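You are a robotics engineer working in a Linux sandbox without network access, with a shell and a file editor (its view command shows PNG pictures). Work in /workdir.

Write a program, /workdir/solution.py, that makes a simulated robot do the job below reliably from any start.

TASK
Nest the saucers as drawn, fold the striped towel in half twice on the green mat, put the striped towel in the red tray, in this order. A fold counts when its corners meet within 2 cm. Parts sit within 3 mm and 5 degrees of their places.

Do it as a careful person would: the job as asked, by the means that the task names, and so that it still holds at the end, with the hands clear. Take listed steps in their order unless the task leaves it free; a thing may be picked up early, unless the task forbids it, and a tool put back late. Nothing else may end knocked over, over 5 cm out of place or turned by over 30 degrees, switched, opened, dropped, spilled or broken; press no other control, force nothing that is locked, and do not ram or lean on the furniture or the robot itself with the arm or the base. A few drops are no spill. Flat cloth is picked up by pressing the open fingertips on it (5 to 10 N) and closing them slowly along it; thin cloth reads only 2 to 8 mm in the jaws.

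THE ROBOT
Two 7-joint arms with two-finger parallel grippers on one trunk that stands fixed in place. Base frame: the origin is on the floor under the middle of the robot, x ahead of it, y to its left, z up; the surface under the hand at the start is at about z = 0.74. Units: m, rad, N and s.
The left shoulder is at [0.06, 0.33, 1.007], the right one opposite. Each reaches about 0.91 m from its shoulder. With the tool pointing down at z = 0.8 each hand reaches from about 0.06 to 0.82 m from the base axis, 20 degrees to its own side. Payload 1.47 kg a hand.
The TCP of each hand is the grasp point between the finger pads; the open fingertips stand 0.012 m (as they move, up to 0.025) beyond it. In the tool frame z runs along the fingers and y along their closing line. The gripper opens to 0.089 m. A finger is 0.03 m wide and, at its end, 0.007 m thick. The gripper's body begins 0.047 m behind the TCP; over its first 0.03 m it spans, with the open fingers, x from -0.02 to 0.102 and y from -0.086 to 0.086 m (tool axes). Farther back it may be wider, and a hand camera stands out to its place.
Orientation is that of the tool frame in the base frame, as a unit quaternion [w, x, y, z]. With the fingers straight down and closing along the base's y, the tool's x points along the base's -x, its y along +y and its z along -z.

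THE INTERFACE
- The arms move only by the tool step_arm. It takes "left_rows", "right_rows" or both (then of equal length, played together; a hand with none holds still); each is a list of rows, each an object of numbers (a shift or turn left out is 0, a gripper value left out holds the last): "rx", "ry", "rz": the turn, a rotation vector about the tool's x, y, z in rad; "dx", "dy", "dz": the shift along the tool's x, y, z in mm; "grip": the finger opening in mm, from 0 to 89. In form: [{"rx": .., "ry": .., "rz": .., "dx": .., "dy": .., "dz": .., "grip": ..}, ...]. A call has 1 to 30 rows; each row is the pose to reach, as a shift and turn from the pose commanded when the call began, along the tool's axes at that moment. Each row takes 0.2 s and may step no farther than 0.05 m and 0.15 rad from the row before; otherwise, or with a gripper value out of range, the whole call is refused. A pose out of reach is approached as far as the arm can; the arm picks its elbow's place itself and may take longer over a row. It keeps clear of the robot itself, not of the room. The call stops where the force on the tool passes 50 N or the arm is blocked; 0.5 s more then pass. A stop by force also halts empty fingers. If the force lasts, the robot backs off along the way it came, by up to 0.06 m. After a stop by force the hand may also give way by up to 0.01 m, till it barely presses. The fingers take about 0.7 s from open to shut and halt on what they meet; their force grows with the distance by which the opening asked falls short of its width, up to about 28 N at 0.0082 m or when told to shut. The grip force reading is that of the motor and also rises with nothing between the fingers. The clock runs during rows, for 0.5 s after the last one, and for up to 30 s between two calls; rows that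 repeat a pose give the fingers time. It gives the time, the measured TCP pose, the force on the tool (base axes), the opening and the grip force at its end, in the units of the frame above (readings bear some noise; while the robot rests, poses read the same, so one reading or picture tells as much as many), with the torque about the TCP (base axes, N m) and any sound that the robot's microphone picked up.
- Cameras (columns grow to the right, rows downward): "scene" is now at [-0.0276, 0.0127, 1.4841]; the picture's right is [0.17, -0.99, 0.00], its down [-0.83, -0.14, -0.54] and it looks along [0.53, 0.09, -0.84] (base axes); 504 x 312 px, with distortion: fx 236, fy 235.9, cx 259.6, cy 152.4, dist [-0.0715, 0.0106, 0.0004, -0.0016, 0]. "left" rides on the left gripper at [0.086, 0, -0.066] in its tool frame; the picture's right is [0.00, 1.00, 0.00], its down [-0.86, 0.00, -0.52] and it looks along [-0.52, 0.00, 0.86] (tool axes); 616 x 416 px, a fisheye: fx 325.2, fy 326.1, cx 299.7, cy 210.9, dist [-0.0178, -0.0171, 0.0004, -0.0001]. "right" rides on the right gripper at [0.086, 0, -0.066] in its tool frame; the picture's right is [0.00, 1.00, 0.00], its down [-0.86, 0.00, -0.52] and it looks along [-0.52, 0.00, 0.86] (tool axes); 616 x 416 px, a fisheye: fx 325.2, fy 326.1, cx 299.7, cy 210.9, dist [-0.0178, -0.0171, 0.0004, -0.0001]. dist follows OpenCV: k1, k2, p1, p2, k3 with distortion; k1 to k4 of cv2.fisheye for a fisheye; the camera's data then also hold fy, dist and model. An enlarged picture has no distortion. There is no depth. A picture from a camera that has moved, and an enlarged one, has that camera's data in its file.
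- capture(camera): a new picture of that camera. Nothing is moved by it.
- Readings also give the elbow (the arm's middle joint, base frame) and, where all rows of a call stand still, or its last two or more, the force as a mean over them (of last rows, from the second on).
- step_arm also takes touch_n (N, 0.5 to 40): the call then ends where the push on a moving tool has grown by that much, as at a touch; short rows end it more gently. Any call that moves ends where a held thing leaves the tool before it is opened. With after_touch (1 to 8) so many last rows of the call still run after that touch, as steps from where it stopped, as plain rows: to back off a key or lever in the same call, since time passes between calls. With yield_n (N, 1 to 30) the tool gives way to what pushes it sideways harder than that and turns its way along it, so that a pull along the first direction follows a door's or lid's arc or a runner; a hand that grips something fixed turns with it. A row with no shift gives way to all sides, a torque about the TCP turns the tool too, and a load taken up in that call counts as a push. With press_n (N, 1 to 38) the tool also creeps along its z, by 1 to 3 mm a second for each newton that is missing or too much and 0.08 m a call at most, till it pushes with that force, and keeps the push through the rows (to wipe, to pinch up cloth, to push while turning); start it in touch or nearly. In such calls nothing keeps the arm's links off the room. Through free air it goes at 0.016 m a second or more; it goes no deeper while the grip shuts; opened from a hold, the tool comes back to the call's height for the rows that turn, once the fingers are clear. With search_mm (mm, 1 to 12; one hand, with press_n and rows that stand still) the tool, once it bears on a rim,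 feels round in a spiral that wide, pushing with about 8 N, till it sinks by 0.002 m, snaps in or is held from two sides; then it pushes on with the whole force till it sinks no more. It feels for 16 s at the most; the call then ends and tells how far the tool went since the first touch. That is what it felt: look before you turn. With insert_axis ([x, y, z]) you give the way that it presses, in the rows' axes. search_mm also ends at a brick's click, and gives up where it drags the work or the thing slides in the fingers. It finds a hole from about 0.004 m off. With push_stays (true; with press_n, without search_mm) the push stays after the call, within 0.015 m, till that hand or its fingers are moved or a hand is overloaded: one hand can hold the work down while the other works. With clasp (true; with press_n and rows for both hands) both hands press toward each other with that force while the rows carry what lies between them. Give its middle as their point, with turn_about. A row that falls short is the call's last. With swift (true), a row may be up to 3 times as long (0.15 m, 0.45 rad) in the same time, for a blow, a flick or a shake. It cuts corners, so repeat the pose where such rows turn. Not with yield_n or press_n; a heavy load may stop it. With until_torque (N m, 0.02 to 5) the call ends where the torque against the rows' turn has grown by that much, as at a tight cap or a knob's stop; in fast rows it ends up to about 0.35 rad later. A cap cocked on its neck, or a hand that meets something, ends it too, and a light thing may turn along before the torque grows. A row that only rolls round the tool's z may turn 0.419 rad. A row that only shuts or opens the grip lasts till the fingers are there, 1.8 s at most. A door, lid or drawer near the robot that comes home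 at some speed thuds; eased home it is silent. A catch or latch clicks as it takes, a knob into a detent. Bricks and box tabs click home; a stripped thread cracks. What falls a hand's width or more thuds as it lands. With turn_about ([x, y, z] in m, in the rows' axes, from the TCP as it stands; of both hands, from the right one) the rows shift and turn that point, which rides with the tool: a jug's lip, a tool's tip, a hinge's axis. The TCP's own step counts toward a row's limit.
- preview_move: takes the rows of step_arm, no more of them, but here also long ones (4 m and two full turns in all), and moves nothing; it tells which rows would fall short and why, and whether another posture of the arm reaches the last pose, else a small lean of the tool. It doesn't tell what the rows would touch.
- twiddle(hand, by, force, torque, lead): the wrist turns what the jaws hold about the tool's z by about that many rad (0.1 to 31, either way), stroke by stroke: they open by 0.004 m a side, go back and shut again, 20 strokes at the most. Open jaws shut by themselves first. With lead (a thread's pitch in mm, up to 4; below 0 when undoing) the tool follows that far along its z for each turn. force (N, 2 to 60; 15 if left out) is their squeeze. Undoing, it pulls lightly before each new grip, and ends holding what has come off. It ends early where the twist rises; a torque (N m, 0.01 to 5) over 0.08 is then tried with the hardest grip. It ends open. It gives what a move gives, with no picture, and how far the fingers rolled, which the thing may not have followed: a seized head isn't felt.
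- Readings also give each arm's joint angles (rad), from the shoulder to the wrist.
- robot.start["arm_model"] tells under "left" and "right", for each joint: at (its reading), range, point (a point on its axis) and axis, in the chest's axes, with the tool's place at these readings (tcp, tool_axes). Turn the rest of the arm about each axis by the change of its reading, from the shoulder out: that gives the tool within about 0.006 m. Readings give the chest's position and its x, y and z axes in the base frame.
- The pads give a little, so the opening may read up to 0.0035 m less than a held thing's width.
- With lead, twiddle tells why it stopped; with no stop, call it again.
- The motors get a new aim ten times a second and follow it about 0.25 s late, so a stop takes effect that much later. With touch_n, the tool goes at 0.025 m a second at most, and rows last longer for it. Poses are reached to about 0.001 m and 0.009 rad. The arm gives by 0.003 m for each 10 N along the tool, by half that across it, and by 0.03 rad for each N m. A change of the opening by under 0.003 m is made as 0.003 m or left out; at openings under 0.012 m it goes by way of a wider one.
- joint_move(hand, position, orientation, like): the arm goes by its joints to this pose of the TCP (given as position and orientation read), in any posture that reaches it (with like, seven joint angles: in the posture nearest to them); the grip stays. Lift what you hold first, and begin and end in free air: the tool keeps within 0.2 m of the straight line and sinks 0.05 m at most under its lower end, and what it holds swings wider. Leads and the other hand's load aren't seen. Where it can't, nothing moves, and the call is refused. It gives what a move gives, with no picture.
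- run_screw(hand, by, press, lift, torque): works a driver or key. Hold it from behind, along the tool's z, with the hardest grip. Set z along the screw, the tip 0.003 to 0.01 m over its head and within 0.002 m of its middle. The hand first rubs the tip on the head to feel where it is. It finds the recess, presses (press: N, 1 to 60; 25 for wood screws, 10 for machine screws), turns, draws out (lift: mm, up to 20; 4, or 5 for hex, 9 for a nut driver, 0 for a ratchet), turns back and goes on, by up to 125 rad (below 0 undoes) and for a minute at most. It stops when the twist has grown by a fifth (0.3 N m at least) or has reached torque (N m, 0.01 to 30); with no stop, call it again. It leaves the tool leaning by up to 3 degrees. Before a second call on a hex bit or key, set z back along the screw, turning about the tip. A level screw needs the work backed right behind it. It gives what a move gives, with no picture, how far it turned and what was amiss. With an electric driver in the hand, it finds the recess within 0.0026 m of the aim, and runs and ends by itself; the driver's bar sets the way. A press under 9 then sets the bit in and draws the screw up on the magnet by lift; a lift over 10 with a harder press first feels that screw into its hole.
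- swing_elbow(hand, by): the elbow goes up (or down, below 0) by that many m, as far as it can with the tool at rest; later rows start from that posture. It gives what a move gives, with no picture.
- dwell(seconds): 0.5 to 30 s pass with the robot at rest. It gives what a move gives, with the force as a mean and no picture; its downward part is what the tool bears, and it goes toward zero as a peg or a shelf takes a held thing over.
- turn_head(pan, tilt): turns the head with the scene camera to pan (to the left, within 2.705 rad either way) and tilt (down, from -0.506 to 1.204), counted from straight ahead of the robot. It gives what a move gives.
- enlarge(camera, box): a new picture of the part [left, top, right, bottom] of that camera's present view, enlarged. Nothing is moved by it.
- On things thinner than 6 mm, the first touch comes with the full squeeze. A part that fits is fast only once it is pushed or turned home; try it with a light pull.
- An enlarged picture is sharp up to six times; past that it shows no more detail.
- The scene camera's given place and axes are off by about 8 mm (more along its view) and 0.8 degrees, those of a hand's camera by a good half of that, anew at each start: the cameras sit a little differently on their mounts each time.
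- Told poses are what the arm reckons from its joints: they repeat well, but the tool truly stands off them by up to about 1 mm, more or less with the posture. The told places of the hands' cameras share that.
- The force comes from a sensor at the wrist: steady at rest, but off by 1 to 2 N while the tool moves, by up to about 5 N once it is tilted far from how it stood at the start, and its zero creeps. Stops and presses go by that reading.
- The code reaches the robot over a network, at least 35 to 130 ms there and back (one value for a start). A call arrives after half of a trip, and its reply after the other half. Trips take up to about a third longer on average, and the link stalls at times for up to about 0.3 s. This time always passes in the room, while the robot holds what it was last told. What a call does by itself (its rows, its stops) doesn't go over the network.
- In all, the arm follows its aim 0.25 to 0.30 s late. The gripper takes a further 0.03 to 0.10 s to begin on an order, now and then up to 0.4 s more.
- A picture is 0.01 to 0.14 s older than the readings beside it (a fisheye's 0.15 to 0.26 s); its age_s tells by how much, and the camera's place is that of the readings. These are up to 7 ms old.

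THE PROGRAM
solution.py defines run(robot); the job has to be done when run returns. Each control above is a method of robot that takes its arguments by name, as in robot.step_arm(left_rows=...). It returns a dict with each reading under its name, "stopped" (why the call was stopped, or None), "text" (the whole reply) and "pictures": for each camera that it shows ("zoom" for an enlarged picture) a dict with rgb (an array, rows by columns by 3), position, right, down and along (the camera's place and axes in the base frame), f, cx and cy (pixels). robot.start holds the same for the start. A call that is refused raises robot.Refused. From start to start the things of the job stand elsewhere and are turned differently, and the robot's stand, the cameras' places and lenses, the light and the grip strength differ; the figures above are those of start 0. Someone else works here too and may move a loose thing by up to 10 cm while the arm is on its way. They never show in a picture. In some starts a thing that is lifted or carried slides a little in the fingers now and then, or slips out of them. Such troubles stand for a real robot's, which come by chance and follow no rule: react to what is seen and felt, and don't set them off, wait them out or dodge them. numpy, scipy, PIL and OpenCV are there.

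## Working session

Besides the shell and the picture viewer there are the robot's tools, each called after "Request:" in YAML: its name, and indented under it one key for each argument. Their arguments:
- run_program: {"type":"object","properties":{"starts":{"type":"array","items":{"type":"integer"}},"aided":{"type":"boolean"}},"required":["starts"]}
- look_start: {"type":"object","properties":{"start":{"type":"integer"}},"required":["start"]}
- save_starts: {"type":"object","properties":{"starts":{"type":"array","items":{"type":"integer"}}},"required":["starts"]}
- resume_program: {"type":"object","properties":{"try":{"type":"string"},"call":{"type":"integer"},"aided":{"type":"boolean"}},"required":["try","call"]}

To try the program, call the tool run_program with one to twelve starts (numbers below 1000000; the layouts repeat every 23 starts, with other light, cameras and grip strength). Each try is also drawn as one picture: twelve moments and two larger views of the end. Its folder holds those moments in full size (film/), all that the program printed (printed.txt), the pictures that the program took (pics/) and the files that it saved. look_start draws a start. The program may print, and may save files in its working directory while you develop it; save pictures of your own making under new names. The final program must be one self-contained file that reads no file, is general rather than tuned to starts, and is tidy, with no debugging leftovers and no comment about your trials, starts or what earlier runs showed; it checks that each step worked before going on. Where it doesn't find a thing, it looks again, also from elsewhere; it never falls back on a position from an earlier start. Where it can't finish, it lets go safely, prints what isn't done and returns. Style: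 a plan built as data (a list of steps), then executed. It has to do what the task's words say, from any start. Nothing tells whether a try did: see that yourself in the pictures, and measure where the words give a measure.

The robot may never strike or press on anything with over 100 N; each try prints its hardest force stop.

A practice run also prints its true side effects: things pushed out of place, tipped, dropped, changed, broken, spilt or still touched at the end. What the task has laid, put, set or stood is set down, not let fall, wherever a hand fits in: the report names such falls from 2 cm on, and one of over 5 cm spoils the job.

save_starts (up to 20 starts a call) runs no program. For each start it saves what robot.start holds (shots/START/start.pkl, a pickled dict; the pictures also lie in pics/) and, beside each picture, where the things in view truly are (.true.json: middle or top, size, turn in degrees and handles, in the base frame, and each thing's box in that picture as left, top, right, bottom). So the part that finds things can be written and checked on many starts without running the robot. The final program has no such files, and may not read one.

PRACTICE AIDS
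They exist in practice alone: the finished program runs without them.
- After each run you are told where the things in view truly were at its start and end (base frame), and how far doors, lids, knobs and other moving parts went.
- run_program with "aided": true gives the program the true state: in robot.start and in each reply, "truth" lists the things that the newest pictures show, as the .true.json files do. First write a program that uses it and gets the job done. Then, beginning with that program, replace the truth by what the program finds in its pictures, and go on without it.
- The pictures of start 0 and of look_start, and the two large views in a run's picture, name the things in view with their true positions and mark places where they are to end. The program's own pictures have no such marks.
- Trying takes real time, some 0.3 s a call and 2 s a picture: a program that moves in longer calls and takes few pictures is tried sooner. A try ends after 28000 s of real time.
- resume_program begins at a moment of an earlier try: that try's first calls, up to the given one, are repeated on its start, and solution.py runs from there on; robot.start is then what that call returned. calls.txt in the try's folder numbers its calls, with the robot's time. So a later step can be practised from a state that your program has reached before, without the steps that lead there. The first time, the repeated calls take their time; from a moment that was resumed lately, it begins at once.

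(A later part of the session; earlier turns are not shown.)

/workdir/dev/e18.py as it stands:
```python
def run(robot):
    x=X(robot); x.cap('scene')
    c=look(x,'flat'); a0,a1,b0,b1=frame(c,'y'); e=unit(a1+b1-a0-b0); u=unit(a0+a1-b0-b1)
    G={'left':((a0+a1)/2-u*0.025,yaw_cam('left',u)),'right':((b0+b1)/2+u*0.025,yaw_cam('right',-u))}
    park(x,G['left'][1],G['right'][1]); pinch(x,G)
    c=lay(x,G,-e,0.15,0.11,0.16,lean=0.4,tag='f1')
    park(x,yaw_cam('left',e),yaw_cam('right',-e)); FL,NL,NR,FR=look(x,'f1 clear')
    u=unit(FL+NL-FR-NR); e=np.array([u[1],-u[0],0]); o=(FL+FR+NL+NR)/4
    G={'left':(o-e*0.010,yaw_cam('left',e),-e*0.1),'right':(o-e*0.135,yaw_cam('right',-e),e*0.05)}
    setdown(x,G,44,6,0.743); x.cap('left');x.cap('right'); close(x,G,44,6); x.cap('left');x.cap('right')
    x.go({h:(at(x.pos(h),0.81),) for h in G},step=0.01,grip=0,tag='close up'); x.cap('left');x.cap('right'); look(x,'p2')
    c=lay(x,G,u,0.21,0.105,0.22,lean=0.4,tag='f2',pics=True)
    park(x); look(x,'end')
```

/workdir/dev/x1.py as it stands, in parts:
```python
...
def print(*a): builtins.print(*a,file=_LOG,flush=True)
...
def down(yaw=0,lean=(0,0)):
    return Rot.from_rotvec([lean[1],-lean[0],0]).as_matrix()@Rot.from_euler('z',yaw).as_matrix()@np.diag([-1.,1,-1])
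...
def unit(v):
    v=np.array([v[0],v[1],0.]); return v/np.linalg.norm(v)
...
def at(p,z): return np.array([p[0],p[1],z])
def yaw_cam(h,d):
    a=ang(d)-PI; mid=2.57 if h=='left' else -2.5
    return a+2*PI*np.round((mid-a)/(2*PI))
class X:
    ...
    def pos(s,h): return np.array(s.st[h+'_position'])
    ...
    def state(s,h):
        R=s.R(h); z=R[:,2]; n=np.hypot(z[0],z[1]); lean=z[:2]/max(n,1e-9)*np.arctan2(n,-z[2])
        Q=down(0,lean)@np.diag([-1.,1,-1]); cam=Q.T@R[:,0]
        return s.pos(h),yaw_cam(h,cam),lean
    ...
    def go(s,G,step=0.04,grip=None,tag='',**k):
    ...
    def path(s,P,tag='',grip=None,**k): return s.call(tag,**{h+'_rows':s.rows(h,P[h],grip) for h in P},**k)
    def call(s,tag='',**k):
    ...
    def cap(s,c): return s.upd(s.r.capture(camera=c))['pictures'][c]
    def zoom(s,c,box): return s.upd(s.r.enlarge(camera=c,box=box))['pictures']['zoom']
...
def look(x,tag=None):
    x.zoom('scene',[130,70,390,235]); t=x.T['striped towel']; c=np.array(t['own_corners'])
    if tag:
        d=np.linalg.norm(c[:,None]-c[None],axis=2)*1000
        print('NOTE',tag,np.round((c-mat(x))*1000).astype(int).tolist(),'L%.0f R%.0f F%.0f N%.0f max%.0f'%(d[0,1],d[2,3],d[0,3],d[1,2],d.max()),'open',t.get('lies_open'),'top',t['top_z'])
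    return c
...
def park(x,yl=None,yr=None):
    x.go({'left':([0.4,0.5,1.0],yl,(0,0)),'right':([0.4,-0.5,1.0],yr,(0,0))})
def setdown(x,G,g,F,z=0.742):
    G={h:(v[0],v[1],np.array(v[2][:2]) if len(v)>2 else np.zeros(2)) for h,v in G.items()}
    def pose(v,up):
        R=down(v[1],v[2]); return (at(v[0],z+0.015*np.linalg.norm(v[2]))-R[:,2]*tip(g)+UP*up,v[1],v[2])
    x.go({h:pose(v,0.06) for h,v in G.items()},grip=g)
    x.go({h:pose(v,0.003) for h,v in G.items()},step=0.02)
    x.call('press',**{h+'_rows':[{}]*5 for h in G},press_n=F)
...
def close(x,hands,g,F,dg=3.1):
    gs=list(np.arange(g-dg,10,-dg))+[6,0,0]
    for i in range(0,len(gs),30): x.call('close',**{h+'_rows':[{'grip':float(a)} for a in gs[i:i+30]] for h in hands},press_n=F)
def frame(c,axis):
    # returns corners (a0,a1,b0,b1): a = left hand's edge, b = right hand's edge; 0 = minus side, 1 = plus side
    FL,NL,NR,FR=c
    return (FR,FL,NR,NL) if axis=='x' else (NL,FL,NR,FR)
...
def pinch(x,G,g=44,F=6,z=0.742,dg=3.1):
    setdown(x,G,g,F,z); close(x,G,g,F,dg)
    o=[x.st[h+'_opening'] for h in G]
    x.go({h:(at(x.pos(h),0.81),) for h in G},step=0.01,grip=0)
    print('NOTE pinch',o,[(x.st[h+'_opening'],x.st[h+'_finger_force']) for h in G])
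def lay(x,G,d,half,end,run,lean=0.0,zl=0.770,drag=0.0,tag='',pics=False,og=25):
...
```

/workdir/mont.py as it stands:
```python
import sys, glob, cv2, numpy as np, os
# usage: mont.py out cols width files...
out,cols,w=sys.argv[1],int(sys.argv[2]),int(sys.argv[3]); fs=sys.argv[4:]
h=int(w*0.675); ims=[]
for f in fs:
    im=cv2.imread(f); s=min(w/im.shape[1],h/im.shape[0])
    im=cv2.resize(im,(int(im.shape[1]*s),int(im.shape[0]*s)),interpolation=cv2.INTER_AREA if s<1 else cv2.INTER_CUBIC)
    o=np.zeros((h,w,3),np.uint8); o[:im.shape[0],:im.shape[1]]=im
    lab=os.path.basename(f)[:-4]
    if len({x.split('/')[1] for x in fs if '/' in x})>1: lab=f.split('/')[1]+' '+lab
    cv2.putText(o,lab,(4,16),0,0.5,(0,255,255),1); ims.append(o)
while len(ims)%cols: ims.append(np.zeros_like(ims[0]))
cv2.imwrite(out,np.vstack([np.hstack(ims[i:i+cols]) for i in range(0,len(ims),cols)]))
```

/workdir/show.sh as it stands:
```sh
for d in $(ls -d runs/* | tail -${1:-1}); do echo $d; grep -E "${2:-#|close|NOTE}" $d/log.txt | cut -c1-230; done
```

Request:
resume_program:
  try: "018_start6"
  call: 12
  aided: true

```text
start 6: the program crashed; ended at 59 s after 18 calls; force stops 0; side effects: none; picture: runs/025_start6/film.png
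truly, at the start (base frame, m): blue mixing saucer middle [0.29, -0.413, 0.753], turned 78.0 degrees; green mixing saucer middle [0.463, -0.311, 0.755], turned -106.0 degrees; yellow mixing saucer middle [0.37, -0.28, 0.755], turned -143.0 degrees; orange mixing saucer middle [0.528, -0.409, 0.754], turned 123.0 degrees; red mixing saucer middle [0.392, -0.403, 0.755], turned 78.0 degrees; saucer lid middle [0.248, -0.294, 0.76], turned 140.0 degrees; striped towel middle [0.306, 0.424, 0.728], its own corners [[0.482, 0.558, 0.664], [0.184, 0.556, 0.632], [0.178, 0.246, 0.684], [0.431, 0.212, 0.744]], 78% lying open; green mat top [0.425, 0.05, 0.74], turned -90.0 degrees; linen tray top [0.625, 0.425, 0.744], turned -90.0 degrees; saucer board middle [0.425, -0.305, 0.743], turned -90.0 degrees; saucer stand middle [0.555, -0.257, 0.753], turned -90.0 degrees; red tray middle [0.625, 0.425, 0.752], turned -90.0 degrees
truly, at the end (base frame, m): blue mixing saucer middle [0.29, -0.413, 0.753], turned 78.0 degrees; green mixing saucer middle [0.463, -0.311, 0.755], turned -106.0 degrees; yellow mixing saucer middle [0.37, -0.28, 0.755], turned -143.0 degrees; orange mixing saucer middle [0.528, -0.409, 0.754], turned 123.0 degrees; red mixing saucer middle [0.392, -0.403, 0.755], turned 78.0 degrees; saucer lid middle [0.248, -0.294, 0.76], turned 140.0 degrees; striped towel middle [0.376, 0.038, 0.742], its own corners [[0.426, 0.261, 0.743], [0.421, 0.258, 0.741], [0.46, -0.163, 0.741], [0.467, -0.159, 0.746]], 52% lying open; green mat top [0.425, 0.05, 0.74], turned -90.0 degrees; linen tray top [0.625, 0.425, 0.744], turned -90.0 degrees; saucer board middle [0.425, -0.305, 0.743], turned -90.0 degrees; saucer stand middle [0.555, -0.257, 0.753], turned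 -90.0 degrees; red tray middle [0.625, 0.425, 0.752], turned -90.0 degrees
Traceback (most recent call last):
  File "solution.py", line 140, in run
    park(x,yaw_cam('left',e),yaw_cam('right',-e)); FL,NL,NR,FR=look(x,'f1 clear')
    ~~~~^^^^^^^^^^^^^^^^^^^^^^^^^^^^^^^^^^^^^^^^^
  File "solution.py", line 73, in park
    x.go({'left':([0.4,0.5,1.0],yl,(0,0)),'right':([0.4,-0.5,1.0],yr,(0,0))})
    ~~~~^^^^^^^^^^^^^^^^^^^^^^^^^^^^^^^^^^^^^^^^^^^^^^^^^^^^^^^^^^^^^^^^^^^^^
  File "solution.py", line 50, in go
    r=s.call(tag,**{h+'_rows':s.rows(h,[[a+(b-a)*t for a,b in zip(A[h],B[h])] for t in ts],grip) for h in G},**k)
  File "solution.py", line 54, in call
    r=s.upd(s.r.step_arm(**k))
            ~~~~~~~~~~~~^^^^^
Refused: row 1 steps farther than a row can; nothing moved
```

```bash
cd /workdir; sh show.sh 1 "#|NOTE|close"; d=$(ls -d runs/* | tail -1); python3 mont.py v_a.png 5 400 $(ls $d/pics/*.png | tail -18 | awk 'NR!=8&&NR!=9&&NR!=12')
```

```text
runs/025_start6
NOTE flat [[108, 221, 1], [-186, 191, 1], [-144, -224, 2], [150, -199, 4]] L296 R295 F422 N417 max515 open 1.0 top 0.744
42.5 close left [0.3899, 0.2313, 0.7662] F [-0.3, 1.2, 7.3] T [0.05, 0.0, -0.01] op 0.0024 27.8 
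42.5 close right [0.4256, -0.137, 0.7656] F [-0.8, 1.0, 4.2] T [-0.05, 0.0, -0.01] op 0.0024 27.5 
NOTE pinch [0.0024, 0.0024] [(0.0024, 26.6), (0.0024, 27.8)]
NOTE f1 hang [[5, 211, 19], [4, 207, 16], [47, -211, 18], [55, -206, 16]] L5 R10 F420 N420 max424 open 0.09 top 0.906
    # lay left hand out of reach, approached as far as the arm can: row 25 (row 25: joint 4, 7 at its end (1 is at the shoulder); short by 0.005 m and 0.017 rad)
NOTE f1 laid [[1, 211, 3], [-4, 208, 1], [35, -213, 1], [42, -209, 6]] L6 R9 F422 N423 max425 open 0.51 top 0.768
    #  left hand out of reach, approached as far as the arm can: row 1 (row 1: joint 4, 7 at its end (1 is at the shoulder); short by 0.008 m and 0.0 rad)
NOTE f1 free [[1, 211, 3], [-4, 208, 1], [35, -213, 1], [42, -209, 6]] L6 R9 F422 N423 max425 open 0.52 top 0.755
    #  left hand out of reach, approached as far as the arm can: row 3 (row 3: the arm would meet the robot's body; short by 0.01 m and 0.035 rad)
```

View /workdir/v_a.png

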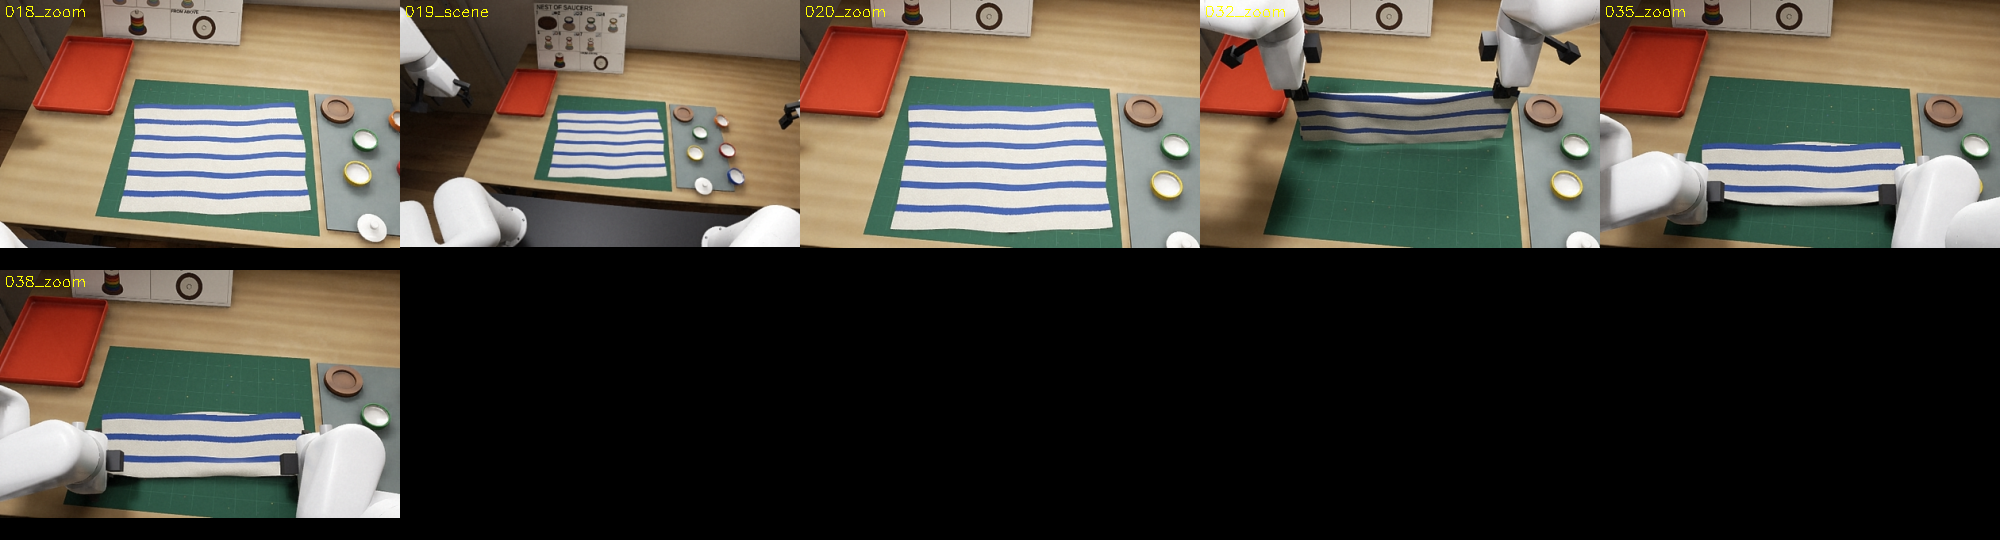

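```bash
cd /workdir; sed -i "s/yaw_cam('left',u)),'right':((b0+b1)\/2+u\*0.025,yaw_cam('right',-u))/yaw_cam('left',-u)),'right':((b0+b1)\/2+u*0.025,yaw_cam('right',u))/; s/0.15,0.11,0.16/0.15,0.04,0.16/" dev/e18.py; cat dev/x1.py dev/e18.py > solution.py
```

```text
(no output)
```

Request:
resume_program:
  try: "018_start6"
  call: 12
  aided: true

```text
start 6: the program ran to its end; ended at 96 s after 44 calls; force stops 0; side effects: none; picture: runs/026_start6/film.png
truly, at the start (base frame, m): blue mixing saucer middle [0.29, -0.413, 0.753], turned 78.0 degrees; green mixing saucer middle [0.463, -0.311, 0.755], turned -106.0 degrees; yellow mixing saucer middle [0.37, -0.28, 0.755], turned -143.0 degrees; orange mixing saucer middle [0.528, -0.409, 0.754], turned 123.0 degrees; red mixing saucer middle [0.392, -0.403, 0.755], turned 78.0 degrees; saucer lid middle [0.248, -0.294, 0.76], turned 140.0 degrees; striped towel middle [0.306, 0.424, 0.728], its own corners [[0.482, 0.558, 0.664], [0.184, 0.556, 0.632], [0.178, 0.246, 0.684], [0.431, 0.212, 0.744]], 78% lying open; green mat top [0.425, 0.05, 0.74], turned -90.0 degrees; linen tray top [0.625, 0.425, 0.744], turned -90.0 degrees; saucer board middle [0.425, -0.305, 0.743], turned -90.0 degrees; saucer stand middle [0.555, -0.257, 0.753], turned -90.0 degrees; red tray middle [0.625, 0.425, 0.752], turned -90.0 degrees
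truly, at the end (base frame, m): blue mixing saucer middle [0.29, -0.413, 0.753], turned 78.0 degrees; green mixing saucer middle [0.463, -0.311, 0.755], turned -106.0 degrees; yellow mixing saucer middle [0.37, -0.28, 0.755], turned -143.0 degrees; orange mixing saucer middle [0.528, -0.409, 0.754], turned 123.0 degrees; red mixing saucer middle [0.392, -0.403, 0.755], turned 78.0 degrees; saucer lid middle [0.248, -0.294, 0.76], turned 140.0 degrees; striped towel middle [0.441, 0.054, 0.748], its own corners [[0.505, -0.022, 0.741], [0.499, -0.034, 0.741], [0.524, -0.052, 0.741], [0.529, -0.042, 0.745]], 27% lying open; green mat top [0.425, 0.05, 0.74], turned -90.0 degrees; linen tray top [0.625, 0.425, 0.744], turned -90.0 degrees; saucer board middle [0.425, -0.305, 0.743], turned -90.0 degrees; red tray middle [0.625, 0.425, 0.752], turned -90.0 degrees; saucer stand middle [0.555, -0.257, 0.753], turned -90.0 degrees
```

```bash
cd /workdir; sh show.sh 1 "#|NOTE|close"; d=$(ls -d runs/* | tail -1); python3 mont.py v_a.png 5 400 $(ls $d/pics/*.png | tail -18 | awk 'NR!=8&&NR!=9&&NR!=12')
```

```text
runs/026_start6
NOTE flat [[108, 221, 1], [-186, 191, 1], [-144, -224, 2], [150, -199, 4]] L296 R295 F422 N417 max515 open 1.0 top 0.744
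43.6 close left [0.3901, 0.2305, 0.7662] F [0.8, 1.3, 5.6] T [0.06, -0.02, 0.0] op 0.0024 27.3 
43.6 close right [0.427, -0.1369, 0.7658] F [-1.1, 0.0, 6.1] T [-0.07, 0.02, -0.01] op 0.0024 28.4 
NOTE pinch [0.0024, 0.0024] [(0.0024, 27.9), (0.0024, 28.3)]
NOTE f1 hang [[82, 220, 18], [81, 216, 15], [120, -204, 18], [128, -199, 17]] L5 R9 F422 N422 max426 open 0.09 top 0.905
NOTE f1 laid [[62, 218, 3], [63, 213, 1], [105, -206, 1], [108, -201, 6]] L5 R8 F422 N421 max426 open 0.52 top 0.76
NOTE f1 free [[62, 218, 3], [63, 213, 1], [105, -206, 1], [108, -201, 6]] L5 R8 F422 N421 max426 open 0.53 top 0.755
NOTE f1 clear [[62, 218, 3], [63, 213, 1], [105, -206, 1], [108, -201, 6]] L5 R8 F422 N421 max426 open 0.53 top 0.755
74.3 close left [0.5011, 0.0543, 0.7676] F [-0.9, 0.2, 7.1] T [0.04, -0.02, 0.0] op 0.0028 24.9 
74.3 close right [0.3752, 0.0432, 0.7669] F [-0.5, -0.3, 5.6] T [-0.01, -0.01, 0.0] op 0.002 26.8 
76.1 close up left [0.5006, 0.0557, 0.806] F [-0.5, -0.2, -0.2] T [0.03, -0.01, -0.01] op 0.0028 25.1 
76.1 close up right [0.3747, 0.0418, 0.807] F [0.3, 0.0, -0.1] T [0.01, -0.02, -0.02] op 0.002 27.0 
NOTE p2 [[64, 188, 3], [63, 190, 1], [104, -179, 1], [105, -171, 6]] L3 R9 F361 N371 max371 open 0.46 top 0.801
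NOTE f2 hang [[80, -94, 20], [78, -94, 15], [100, -120, 14], [109, -142, 35]] L5 R32 F58 N34 max61 open 0.09 top 0.969
    # lay right hand out of reach, approached as far as the arm can: row 25 (row 25: the arm would meet the other arm; short by 0.01 m and 0.017 rad)
NOTE f2 laid [[80, -72, 1], [74, -84, 1], [99, -102, 1], [104, -92, 6]] L13 R12 F32 N31 max36 open 0.26 top 0.778
NOTE f2 free [[80, -72, 1], [74, -84, 1], [99, -102, 1], [104, -92, 5]] L13 R12 F31 N31 max36 open 0.27 top 0.78
NOTE end [[80, -72, 1], [74, -84, 1], [99, -102, 1], [104, -92, 5]] L13 R12 F31 N31 max36 open 0.27 top 0.78
```

View /workdir/v_a.png

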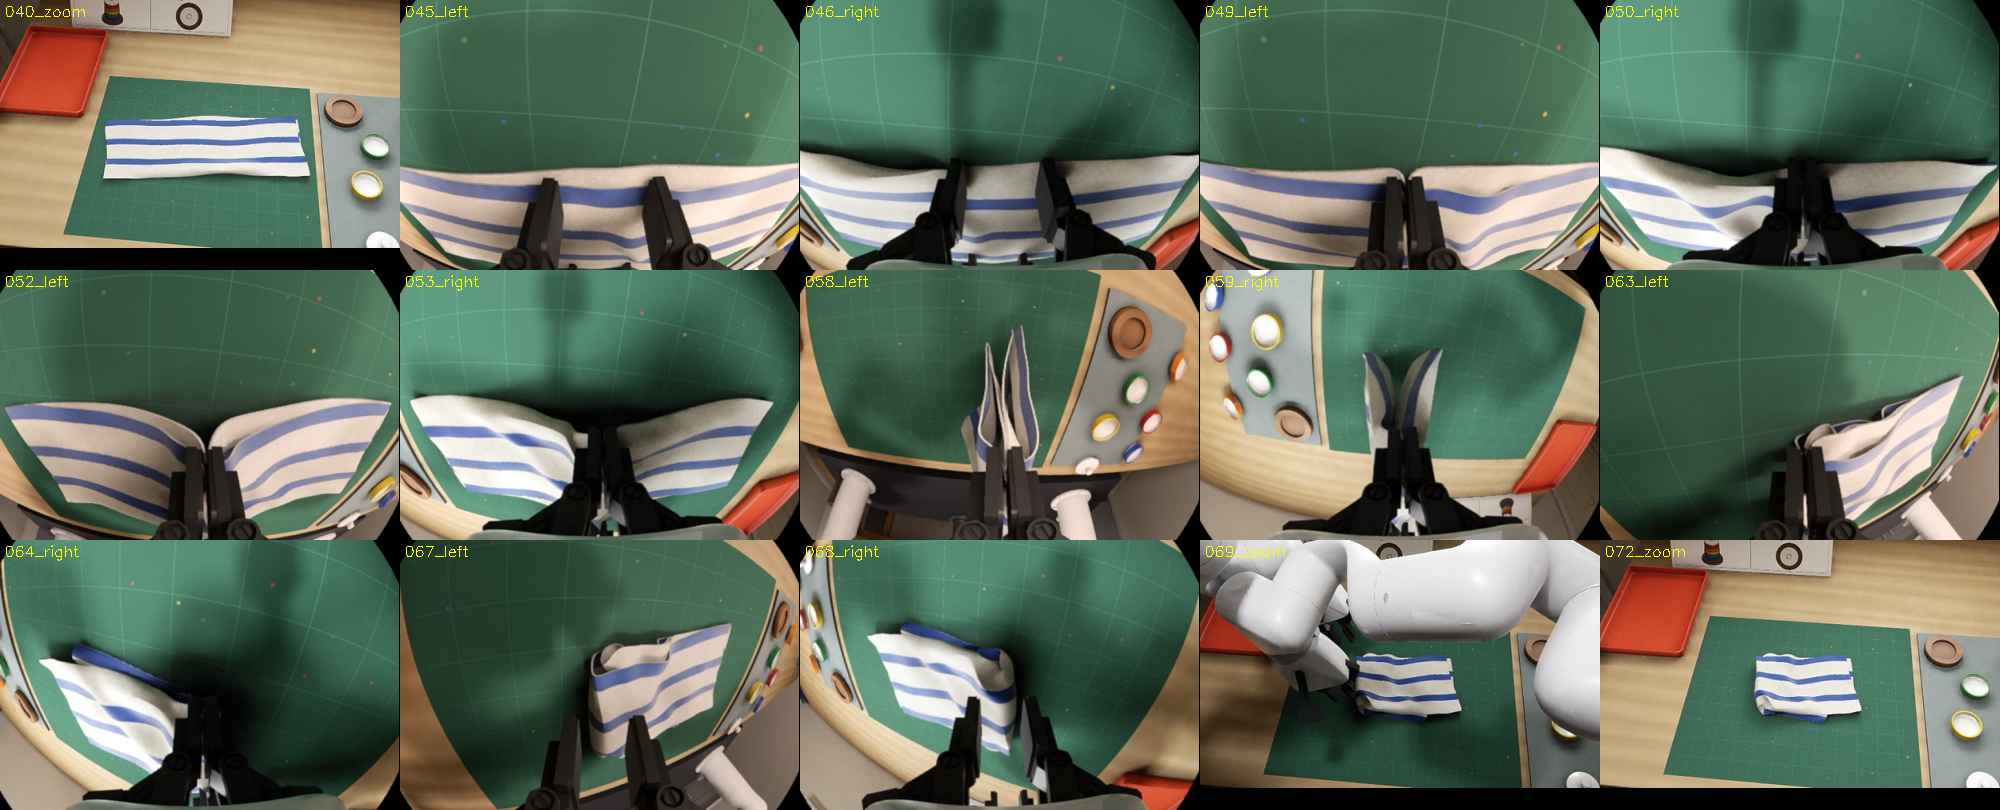

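```bash
cd /workdir; cat > dev/e19.py <<'E'
def run(robot):
    x=X(robot); x.cap('scene')
    c=look(x,'flat'); a0,a1,b0,b1=frame(c,'x'); u=unit(a1+b1-a0-b0); e=unit(a0+a1-b0-b1)
    G={'left':((a0+a1)/2-e*0.025,yaw_cam('left',e)),'right':((b0+b1)/2+e*0.025,yaw_cam('right',-e))}
    park(x,G['left'][1],G['right'][1]); pinch(x,G)
    c=lay(x,G,-u,0.21,0.105,0.22,lean=0.4,tag='f1')
    park(x,yaw_cam('left',u),yaw_cam('right',-u)); FL,NL,NR,FR=look(x,'f1 clear')
    e=unit(FL+FR-NL-NR); u=np.array([-e[1],e[0],0]); o=(FL+FR+NL+NR)/4
    G={'left':(o-u*0.012,yaw_cam('left',u),-u*0.1),'right':(o-u*0.185,yaw_cam('right',-u),u*0.0)}
    setdown(x,G,44,6,0.743); x.cap('left');x.cap('right'); close(x,G,44,6); x.cap('left');x.cap('right')
    x.go({h:(at(x.pos(h),0.81),) for h in G},step=0.01,grip=0,tag='close up'); x.cap('left');x.cap('right'); look(x,'p2')
    c=lay(x,G,e,0.15,0.12,0.16,lean=0.4,drag=0.03,tag='f2',pics=True)
    park(x); look(x,'end')
E
cat dev/x1.py dev/e19.py > solution.py
```

```text
(no output)
```

Request:
resume_program:
  try: "018_start6"
  call: 12
  aided: true

```text
start 6: the program ran to its end; ended at 103 s after 46 calls; force stops 0; side effects: none; picture: runs/027_start6/film.png
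truly, at the start (base frame, m): blue mixing saucer middle [0.29, -0.413, 0.753], turned 78.0 degrees; green mixing saucer middle [0.463, -0.311, 0.755], turned -106.0 degrees; yellow mixing saucer middle [0.37, -0.28, 0.755], turned -143.0 degrees; orange mixing saucer middle [0.528, -0.409, 0.754], turned 123.0 degrees; red mixing saucer middle [0.392, -0.403, 0.755], turned 78.0 degrees; saucer lid middle [0.248, -0.294, 0.76], turned 140.0 degrees; striped towel middle [0.306, 0.424, 0.728], its own corners [[0.482, 0.558, 0.664], [0.184, 0.556, 0.632], [0.178, 0.246, 0.684], [0.431, 0.212, 0.744]], 78% lying open; green mat top [0.425, 0.05, 0.74], turned -90.0 degrees; linen tray top [0.625, 0.425, 0.744], turned -90.0 degrees; saucer board middle [0.425, -0.305, 0.743], turned -90.0 degrees; saucer stand middle [0.555, -0.257, 0.753], turned -90.0 degrees; red tray middle [0.625, 0.425, 0.752], turned -90.0 degrees
truly, at the end (base frame, m): blue mixing saucer middle [0.29, -0.413, 0.753], turned 78.0 degrees; green mixing saucer middle [0.463, -0.311, 0.755], turned -106.0 degrees; yellow mixing saucer middle [0.37, -0.28, 0.755], turned -143.0 degrees; orange mixing saucer middle [0.528, -0.409, 0.754], turned 123.0 degrees; red mixing saucer middle [0.392, -0.403, 0.755], turned 78.0 degrees; saucer lid middle [0.248, -0.294, 0.76], turned 140.0 degrees; striped towel middle [0.463, 0.054, 0.75], its own corners [[0.411, 0.161, 0.741], [0.383, 0.145, 0.746], [0.386, 0.146, 0.744], [0.384, 0.144, 0.743]], 26% lying open; green mat top [0.425, 0.05, 0.74], turned -90.0 degrees; linen tray top [0.625, 0.425, 0.744], turned -90.0 degrees; saucer board middle [0.425, -0.305, 0.743], turned -90.0 degrees; red tray middle [0.625, 0.425, 0.752], turned -90.0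 degrees; saucer stand middle [0.555, -0.257, 0.753], turned -90.0 degrees
```

```bash
cd /workdir; sh show.sh 1 "#|NOTE|close"; d=$(ls -d runs/* | tail -1); python3 mont.py v_a.png 5 400 $(ls $d/pics/*.png | tail -18 | awk 'NR!=8&&NR!=9&&NR!=12')
```

```text
runs/027_start6
NOTE flat [[108, 221, 1], [-186, 191, 1], [-144, -224, 2], [150, -199, 4]] L296 R295 F422 N417 max515 open 1.0 top 0.744
41.6 close left [0.5308, 0.0575, 0.7661] F [-1.6, 0.4, 7.0] T [0.03, -0.05, 0.01] op 0.0024 28.2 
41.6 close right [0.2852, 0.0365, 0.766] F [-0.3, -0.5, 6.5] T [-0.03, 0.05, 0.01] op 0.0024 24.9 
NOTE pinch [0.0024, 0.0024] [(0.0024, 28.5), (0.0024, 25.1)]
NOTE f1 hang [[122, 136, 16], [-174, 96, 16], [-173, 94, 16], [117, 107, 22]] L299 R290 F30 N2 max299 open 0.07 top 0.966
NOTE f1 laid [[126, 112, 2], [-172, 85, 3], [-171, 82, 1], [125, 103, 1]] L299 R297 F9 N4 max299 open 0.5 top 0.761
NOTE f1 free [[127, 112, 2], [-172, 85, 3], [-171, 82, 1], [125, 103, 1]] L300 R297 F9 N4 max300 open 0.52 top 0.753
NOTE f1 clear [[127, 112, 2], [-172, 85, 3], [-171, 82, 1], [125, 103, 1]] L300 R297 F9 N4 max300 open 0.52 top 0.753
82.5 close left [0.4046, 0.1353, 0.7676] F [-0.2, -0.2, 5.8] T [0.02, 0.0, 0.02] op 0.0028 27.3 
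82.5 close right [0.4168, -0.0386, 0.7666] F [-1.9, -0.2, 6.3] T [-0.01, 0.07, -0.02] op 0.0084 7.8 
84.3 close up left [0.4032, 0.1355, 0.8067] F [-0.3, -0.7, 0.2] T [0.03, -0.03, 0.01] op 0.0028 27.7 
84.3 close up right [0.4165, -0.0397, 0.8068] F [-0.1, 0.7, -0.1] T [-0.02, -0.02, 0.0] op 0.002 24.2 
NOTE p2 [[94, 119, 2], [-142, 90, 2], [-145, 86, 1], [101, 110, 1]] L238 R247 F11 N5 max247 open 0.43 top 0.802
NOTE f2 hang [[-70, 105, 30], [-105, 93, 26], [-102, 90, 17], [-80, 95, 16]] L37 R23 F20 N10 max38 open 0.11 top 0.91
NOTE f2 laid [[-17, 110, 1], [-43, 94, 6], [-40, 95, 4], [-42, 93, 4]] L31 R3 F30 N4 max31 open 0.26 top 0.769
NOTE f2 free [[-14, 111, 1], [-42, 95, 6], [-39, 96, 4], [-41, 94, 3]] L33 R3 F32 N4 max33 open 0.26 top 0.772
NOTE end [[-14, 111, 1], [-42, 95, 6], [-39, 96, 4], [-41, 94, 3]] L33 R3 F32 N4 max33 open 0.26 top 0.772
```

View /workdir/v_a.png

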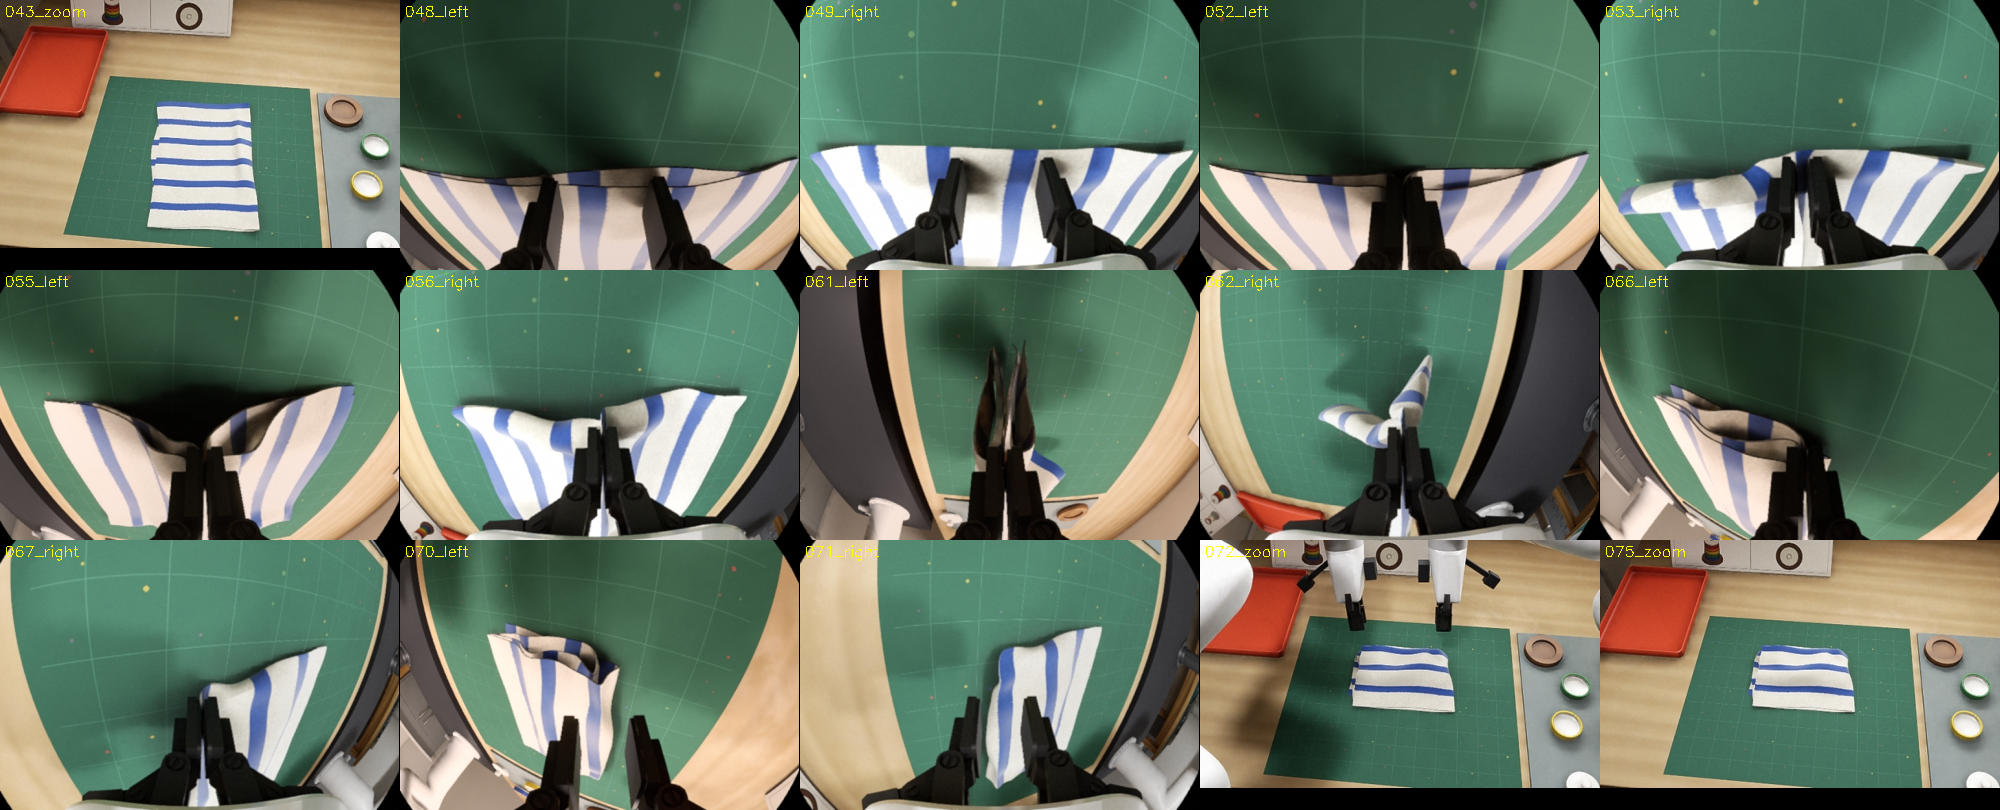

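```bash
cd /workdir; grep -n "" runs/027_start6/calls.txt | sed -n 28,46p | cut -d: -f2 | tr '\n' ';'; cat >> dev/x1.py <<'E'
def rel(x,tag):
    c=look(x); d=np.linalg.norm(c[:,None]-c[None],axis=2)*1000; r=np.round((c-c[2])*1000).astype(int)
    print('NOTE',tag,'FL',r[0].tolist(),'NL',r[1].tolist(),'FR',r[3].tolist(),'z',round((c[2,2]-0.74)*1000),'max',round(d.max())); return c
def lay2(x,G,P,d,half,end,touch=0.02,drag=0.06,run=1.1,lean=0.4,lean0=0.0,zl=0.770,step=0.008,tag='',hang=False):
    top=0.741+half+0.013; R=(top-touch-zl)*run
    def pose(s,z,a=0): return {h:(at(P[h]+d*s,z),G[h][1],-d[:2]*a+(np.array(G[h][2][:2]) if len(G[h])>2 else 0)) for h in G}
    s0=end-R-drag-touch-0.012
    x.go(pose((x.pos('left')-P['left'])@d*0.5+s0*0.5,top+0.012),step=0.015,tag='lift')
    x.go(pose(s0,top+0.012,lean0),step=0.015,tag='lift')
    if hang: rel(x,tag+' hang')
    K=np.array([(s0,top+0.012,lean0),(s0+touch+0.012,top-touch,lean0),(end-R,top-touch,lean0),(end,zl,lean)])
    L=np.r_[0,np.cumsum(np.linalg.norm(np.diff(K[:,:2],axis=0),axis=1)+1e-6)]; n=int(L[-1]/step)+1
    pts=[pose(*[np.interp(t,L,K[:,j]) for j in range(3)]) for t in np.linspace(0,L[-1],n+1)[1:]]
    for i in range(0,n,30): x.path({h:[p[h] for p in pts[i:i+30]] for h in G},'lay')
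    return rel(x,tag+' laid')
E
cat > dev/e20.py <<'E'
def run(robot):
    x=X(robot); x.cap('scene')
    G={h:x.state(h) for h in HANDS}; P={h:x.pos(h) for h in G}
    u=unit(P['left']-P['right']); e=np.array([u[1],-u[0],0])
    for k,kw in TESTS:
        lay2(x,G,P,e*k,0.15,0.17 if k>0 else 0.02,tag=str((k,kw)),hang=True,**kw)
TESTS=[(1,dict(touch=0.02,drag=0.06)),(1,dict(touch=0.01,drag=0.06,run=1.0)),(1,dict(touch=0.035,drag=0.08,run=1.0)),(1,dict(touch=0.02,drag=0.06,lean0=0.4)),(1,dict(touch=0.02,drag=0.06,lean0=-0.3,lean=0.0)),(1,dict(touch=0.02,drag=0.06,run=0.8)),
(-1,dict(touch=0.02,drag=0.06,lean=0.2)),(-1,dict(touch=0.0,drag=0.0,lean=0.2)),(-1,dict(touch=0.035,drag=0.06,lean=0.0,run=0.9)),(1,dict(touch=0.02,drag=0.06,step=0.025))]
E
cat dev/x1.py dev/e20.py > solution.py
```

```text
28 57.3 s enlarge;29 62.5 s step_arm;30 66.3 s step_arm;31 66.4 s enlarge;32 69.7 s step_arm;33 70.9 s step_arm;34 72.5 s step_arm;35 72.6 s capture;36 72.7 s capture;37 82.5 s step_arm;38 82.6 s capture;39 82.7 s capture;40 84.3 s step_arm;41 84.4 s capture;42 84.5 s capture;43 84.6 s enlarge;44 87.4 s step_arm;45 87.5 s enlarge;46 87.6 s capture;
```

Request:
resume_program:
  try: "027_start6"
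  call: 43
  aided: true

```text
start 6: the program ran to its end; ended at 209 s after 59 calls; force stops 0; side effects: brush towel is still touched; picture: runs/028_start6/film.png
truly, at the start (base frame, m): blue mixing saucer middle [0.29, -0.413, 0.753], turned 78.0 degrees; green mixing saucer middle [0.463, -0.311, 0.755], turned -106.0 degrees; yellow mixing saucer middle [0.37, -0.28, 0.755], turned -143.0 degrees; orange mixing saucer middle [0.528, -0.409, 0.754], turned 123.0 degrees; red mixing saucer middle [0.392, -0.403, 0.755], turned 78.0 degrees; saucer lid middle [0.248, -0.294, 0.76], turned 140.0 degrees; striped towel middle [0.306, 0.424, 0.728], its own corners [[0.482, 0.558, 0.664], [0.184, 0.556, 0.632], [0.178, 0.246, 0.684], [0.431, 0.212, 0.744]], 78% lying open; green mat top [0.425, 0.05, 0.74], turned -90.0 degrees; linen tray top [0.625, 0.425, 0.744], turned -90.0 degrees; saucer board middle [0.425, -0.305, 0.743], turned -90.0 degrees; saucer stand middle [0.555, -0.257, 0.753], turned -90.0 degrees; red tray middle [0.625, 0.425, 0.752], turned -90.0 degrees
truly, at the end (base frame, m): green mixing saucer middle [0.463, -0.311, 0.755], turned -106.0 degrees; yellow mixing saucer middle [0.37, -0.28, 0.755], turned -143.0 degrees; orange mixing saucer middle [0.528, -0.409, 0.754], turned 123.0 degrees; red mixing saucer middle [0.392, -0.403, 0.755], turned 78.0 degrees; saucer lid middle [0.248, -0.294, 0.76], turned 140.0 degrees; striped towel middle [0.513, 0.055, 0.746], its own corners [[0.457, 0.166, 0.741], [0.44, 0.149, 0.745], [0.43, 0.148, 0.742], [0.428, 0.141, 0.741]], 27% lying open; green mat top [0.425, 0.05, 0.74], turned -90.0 degrees; linen tray top [0.625, 0.425, 0.744], turned -90.0 degrees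; saucer stand middle [0.555, -0.257, 0.753], turned -90.0 degrees; red tray middle [0.625, 0.425, 0.752], turned -90.0 degrees; saucer leaflet middle [0.879, 0.215, 0.873], turned -90.0 degrees; saucer board middle [0.425, -0.305, 0.743], turned -90.0 degrees
```

```bash
cd /workdir; sh show.sh 1 "#|NOTE"
```

```text
runs/028_start6
NOTE (1, {'touch': 0.02, 'drag': 0.06}) hang FL [33, 14, 15] NL [-13, 1, 10] FR [25, 4, 1] z 16 max 48
NOTE (1, {'touch': 0.02, 'drag': 0.06}) laid FL [20, 16, -2] NL [2, 1, 1] FR [2, 3, 0] z 3 max 26
NOTE (1, {'touch': 0.01, 'drag': 0.06, 'run': 1.0}) hang FL [28, 10, 11] NL [-9, 0, 10] FR [3, -2, -1] z 15 max 38
NOTE (1, {'touch': 0.01, 'drag': 0.06, 'run': 1.0}) laid FL [28, 10, -2] NL [4, 2, 1] FR [0, -5, -2] z 3 max 32
NOTE (1, {'touch': 0.035, 'drag': 0.08, 'run': 1.0}) hang FL [26, 10, 11] NL [-2, 1, 10] FR [3, -2, -1] z 15 max 30
NOTE (1, {'touch': 0.035, 'drag': 0.08, 'run': 1.0}) laid FL [17, 12, -3] NL [4, 1, 1] FR [0, -2, -2] z 4 max 22
NOTE (1, {'touch': 0.02, 'drag': 0.06, 'lean0': 0.4}) hang FL [30, 13, 9] NL [-1, 1, 11] FR [13, 3, -1] z 16 max 34
NOTE (1, {'touch': 0.02, 'drag': 0.06, 'lean0': 0.4}) laid FL [16, 13, -4] NL [4, 2, 1] FR [0, 0, -2] z 5 max 21
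NOTE (1, {'touch': 0.02, 'drag': 0.06, 'lean0': -0.3, 'lean': 0.0}) hang FL [26, 14, 16] NL [-10, 2, 12] FR [2, -2, 1] z 12 max 38
NOTE (1, {'touch': 0.02, 'drag': 0.06, 'lean0': -0.3, 'lean': 0.0}) laid FL [23, 15, -2] NL [5, 3, 2] FR [1, -3, -1] z 3 max 28
NOTE (1, {'touch': 0.02, 'drag': 0.06, 'run': 0.8}) hang FL [25, 13, 12] NL [-2, 3, 12] FR [2, -2, -1] z 14 max 31
NOTE (1, {'touch': 0.02, 'drag': 0.06, 'run': 0.8}) laid FL [34, 15, -2] NL [8, 4, 2] FR [1, -4, -2] z 3 max 38
NOTE (-1, {'touch': 0.02, 'drag': 0.06, 'lean': 0.2}) hang FL [16, 11, 15] NL [-3, 3, 14] FR [5, -1, -1] z 10 max 25
NOTE (-1, {'touch': 0.02, 'drag': 0.06, 'lean': 0.2}) laid FL [-6, 12, 5] NL [-13, 2, 0] FR [3, 3, 0] z 1 max 16
NOTE (-1, {'touch': 0.0, 'drag': 0.0, 'lean': 0.2}) hang FL [2, 13, 14] NL [-24, 1, 13] FR [2, 0, -2] z 11 max 30
NOTE (-1, {'touch': 0.0, 'drag': 0.0, 'lean': 0.2}) laid FL [-6, 15, 4] NL [-30, -2, 0] FR [4, 3, 0] z 1 max 34
NOTE (-1, {'touch': 0.035, 'drag': 0.06, 'lean': 0.0, 'run': 0.9}) hang FL [3, 16, 16] NL [-22, 0, 15] FR [1, 1, 0] z 11 max 30
NOTE (-1, {'touch': 0.035, 'drag': 0.06, 'lean': 0.0, 'run': 0.9}) laid FL [-6, 15, 4] NL [-27, 1, 0] FR [3, 3, 1] z 1 max 30
NOTE (1, {'touch': 0.02, 'drag': 0.06, 'step': 0.025}) hang FL [2, 16, 17] NL [-33, -3, 15] FR [1, -1, 1] z 10 max 40
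NOTE (1, {'touch': 0.02, 'drag': 0.06, 'step': 0.025}) laid FL [27, 18, -1] NL [10, 1, 3] FR [-2, -7, -1] z 2 max 38
```

```bash
cd /workdir; python3 - <<'E'
import cv2,numpy as np
ims=[]
for f,b in (('048_left',(130,180,470,400)),('052_left',(130,180,470,400)),('055_left',(130,180,470,400)),('061_left',(130,90,470,310)),('066_left',(60,150,400,370)),('062_right',(130,90,470,310))):
    im=cv2.imread(f'runs/027_start6/pics/{f}.png')[b[1]:b[3],b[0]:b[2]]
    im=(255*(im/255.)**0.55).astype(np.uint8)
    ims.append(cv2.resize(im,None,fx=1.8,fy=1.8,interpolation=cv2.INTER_CUBIC))
cv2.imwrite('v_a.png',np.vstack([np.hstack(ims[:3]),np.hstack(ims[3:])]))
E
python3 -c "import mujoco" ; nproc
```

```text
2
```

View /workdir/v_a.png

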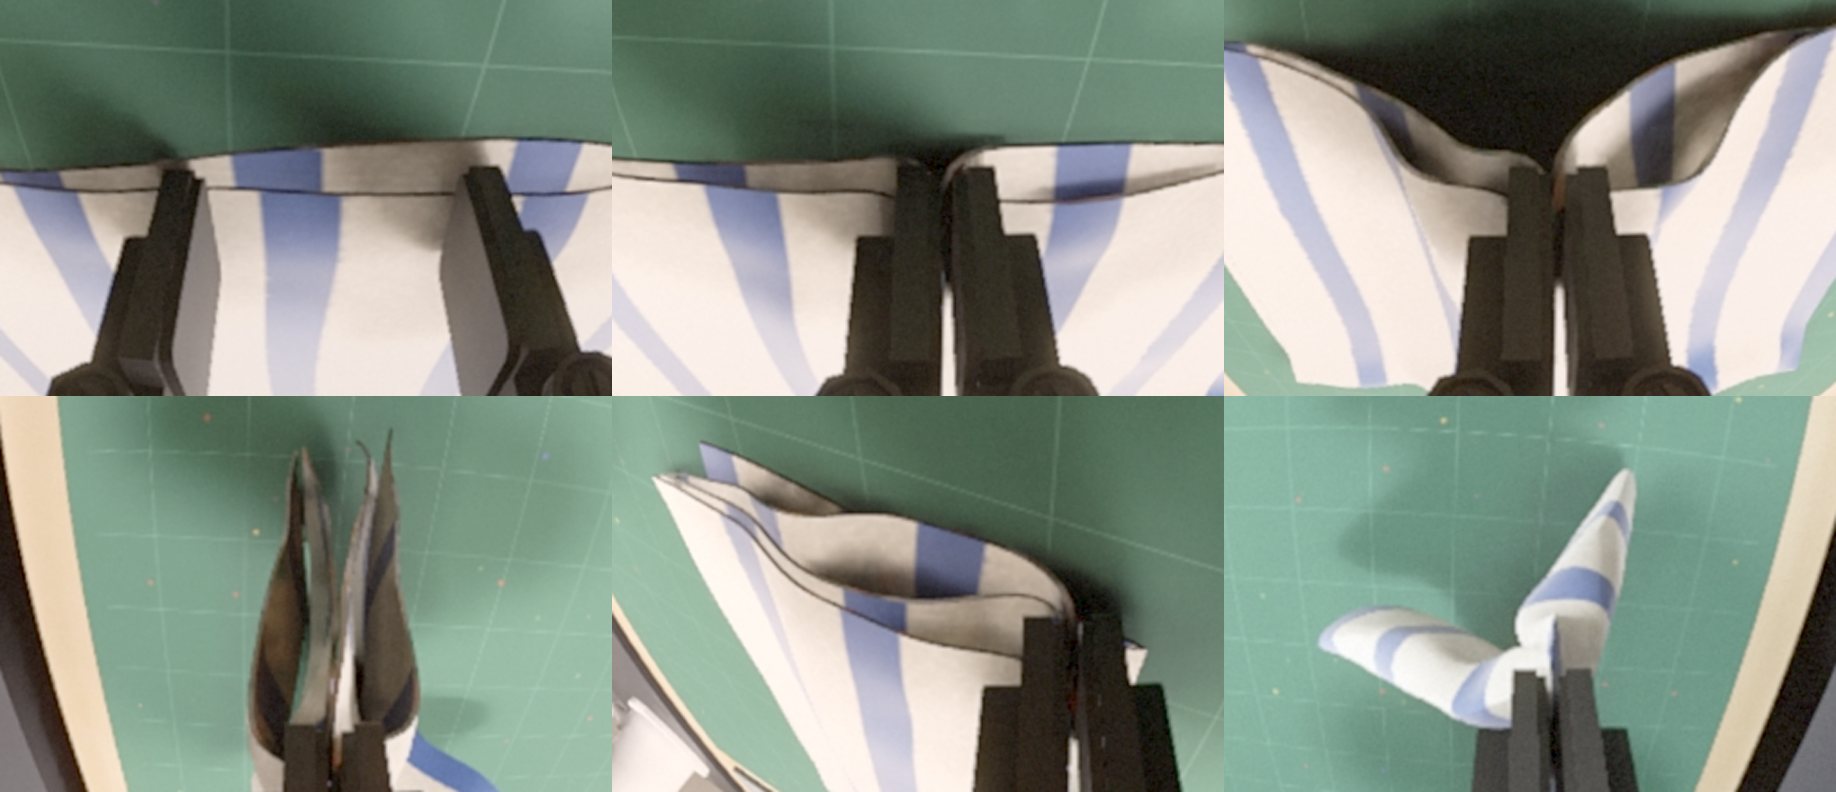

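```bash
cd /workdir; cat > dev/e21.py <<'E'
def run(robot):
    x=X(robot); x.cap('scene')
    G={h:x.state(h) for h in HANDS}; P={h:x.pos(h) for h in G}
    u=unit(P['left']-P['right']); e=np.array([u[1],-u[0],0]); sg={'left':1,'right':-1}
    def put(sp,al=0,ar=0,z=0.925):
        a={'left':al,'right':ar}
        x.go({h:(at(P[h]+u*sg[h]*sp/2000,z)+(down(G[h][1],G[h][2])[:,2]-down(G[h][1],G[h][2]+u[:2]*sg[h]*a[h])[:,2])*0.018,G[h][1],G[h][2]+u[:2]*sg[h]*a[h]) for h in G},step=0.012)
        x.call('rest',left_rows=[{}]*2,right_rows=[{}]*2)
        rel(x,str((sp,al,ar))+' F %.1f %.1f'%tuple(np.array(x.st[h+'_ft_force'])@u for h in G)+' op %s %s'%(x.st['left_opening'],x.st['right_opening']))
        x.zoom('left',[190,130,410,330]); x.zoom('right',[190,130,410,330])
    for t in [(0,),(2,),(4,),(6,),(2,0.2,0.2),(2,-0.2,-0.2),(-6,),(3,)]: put(*t)
E
cat dev/x1.py dev/e21.py > solution.py
```

```text
(no output)
```

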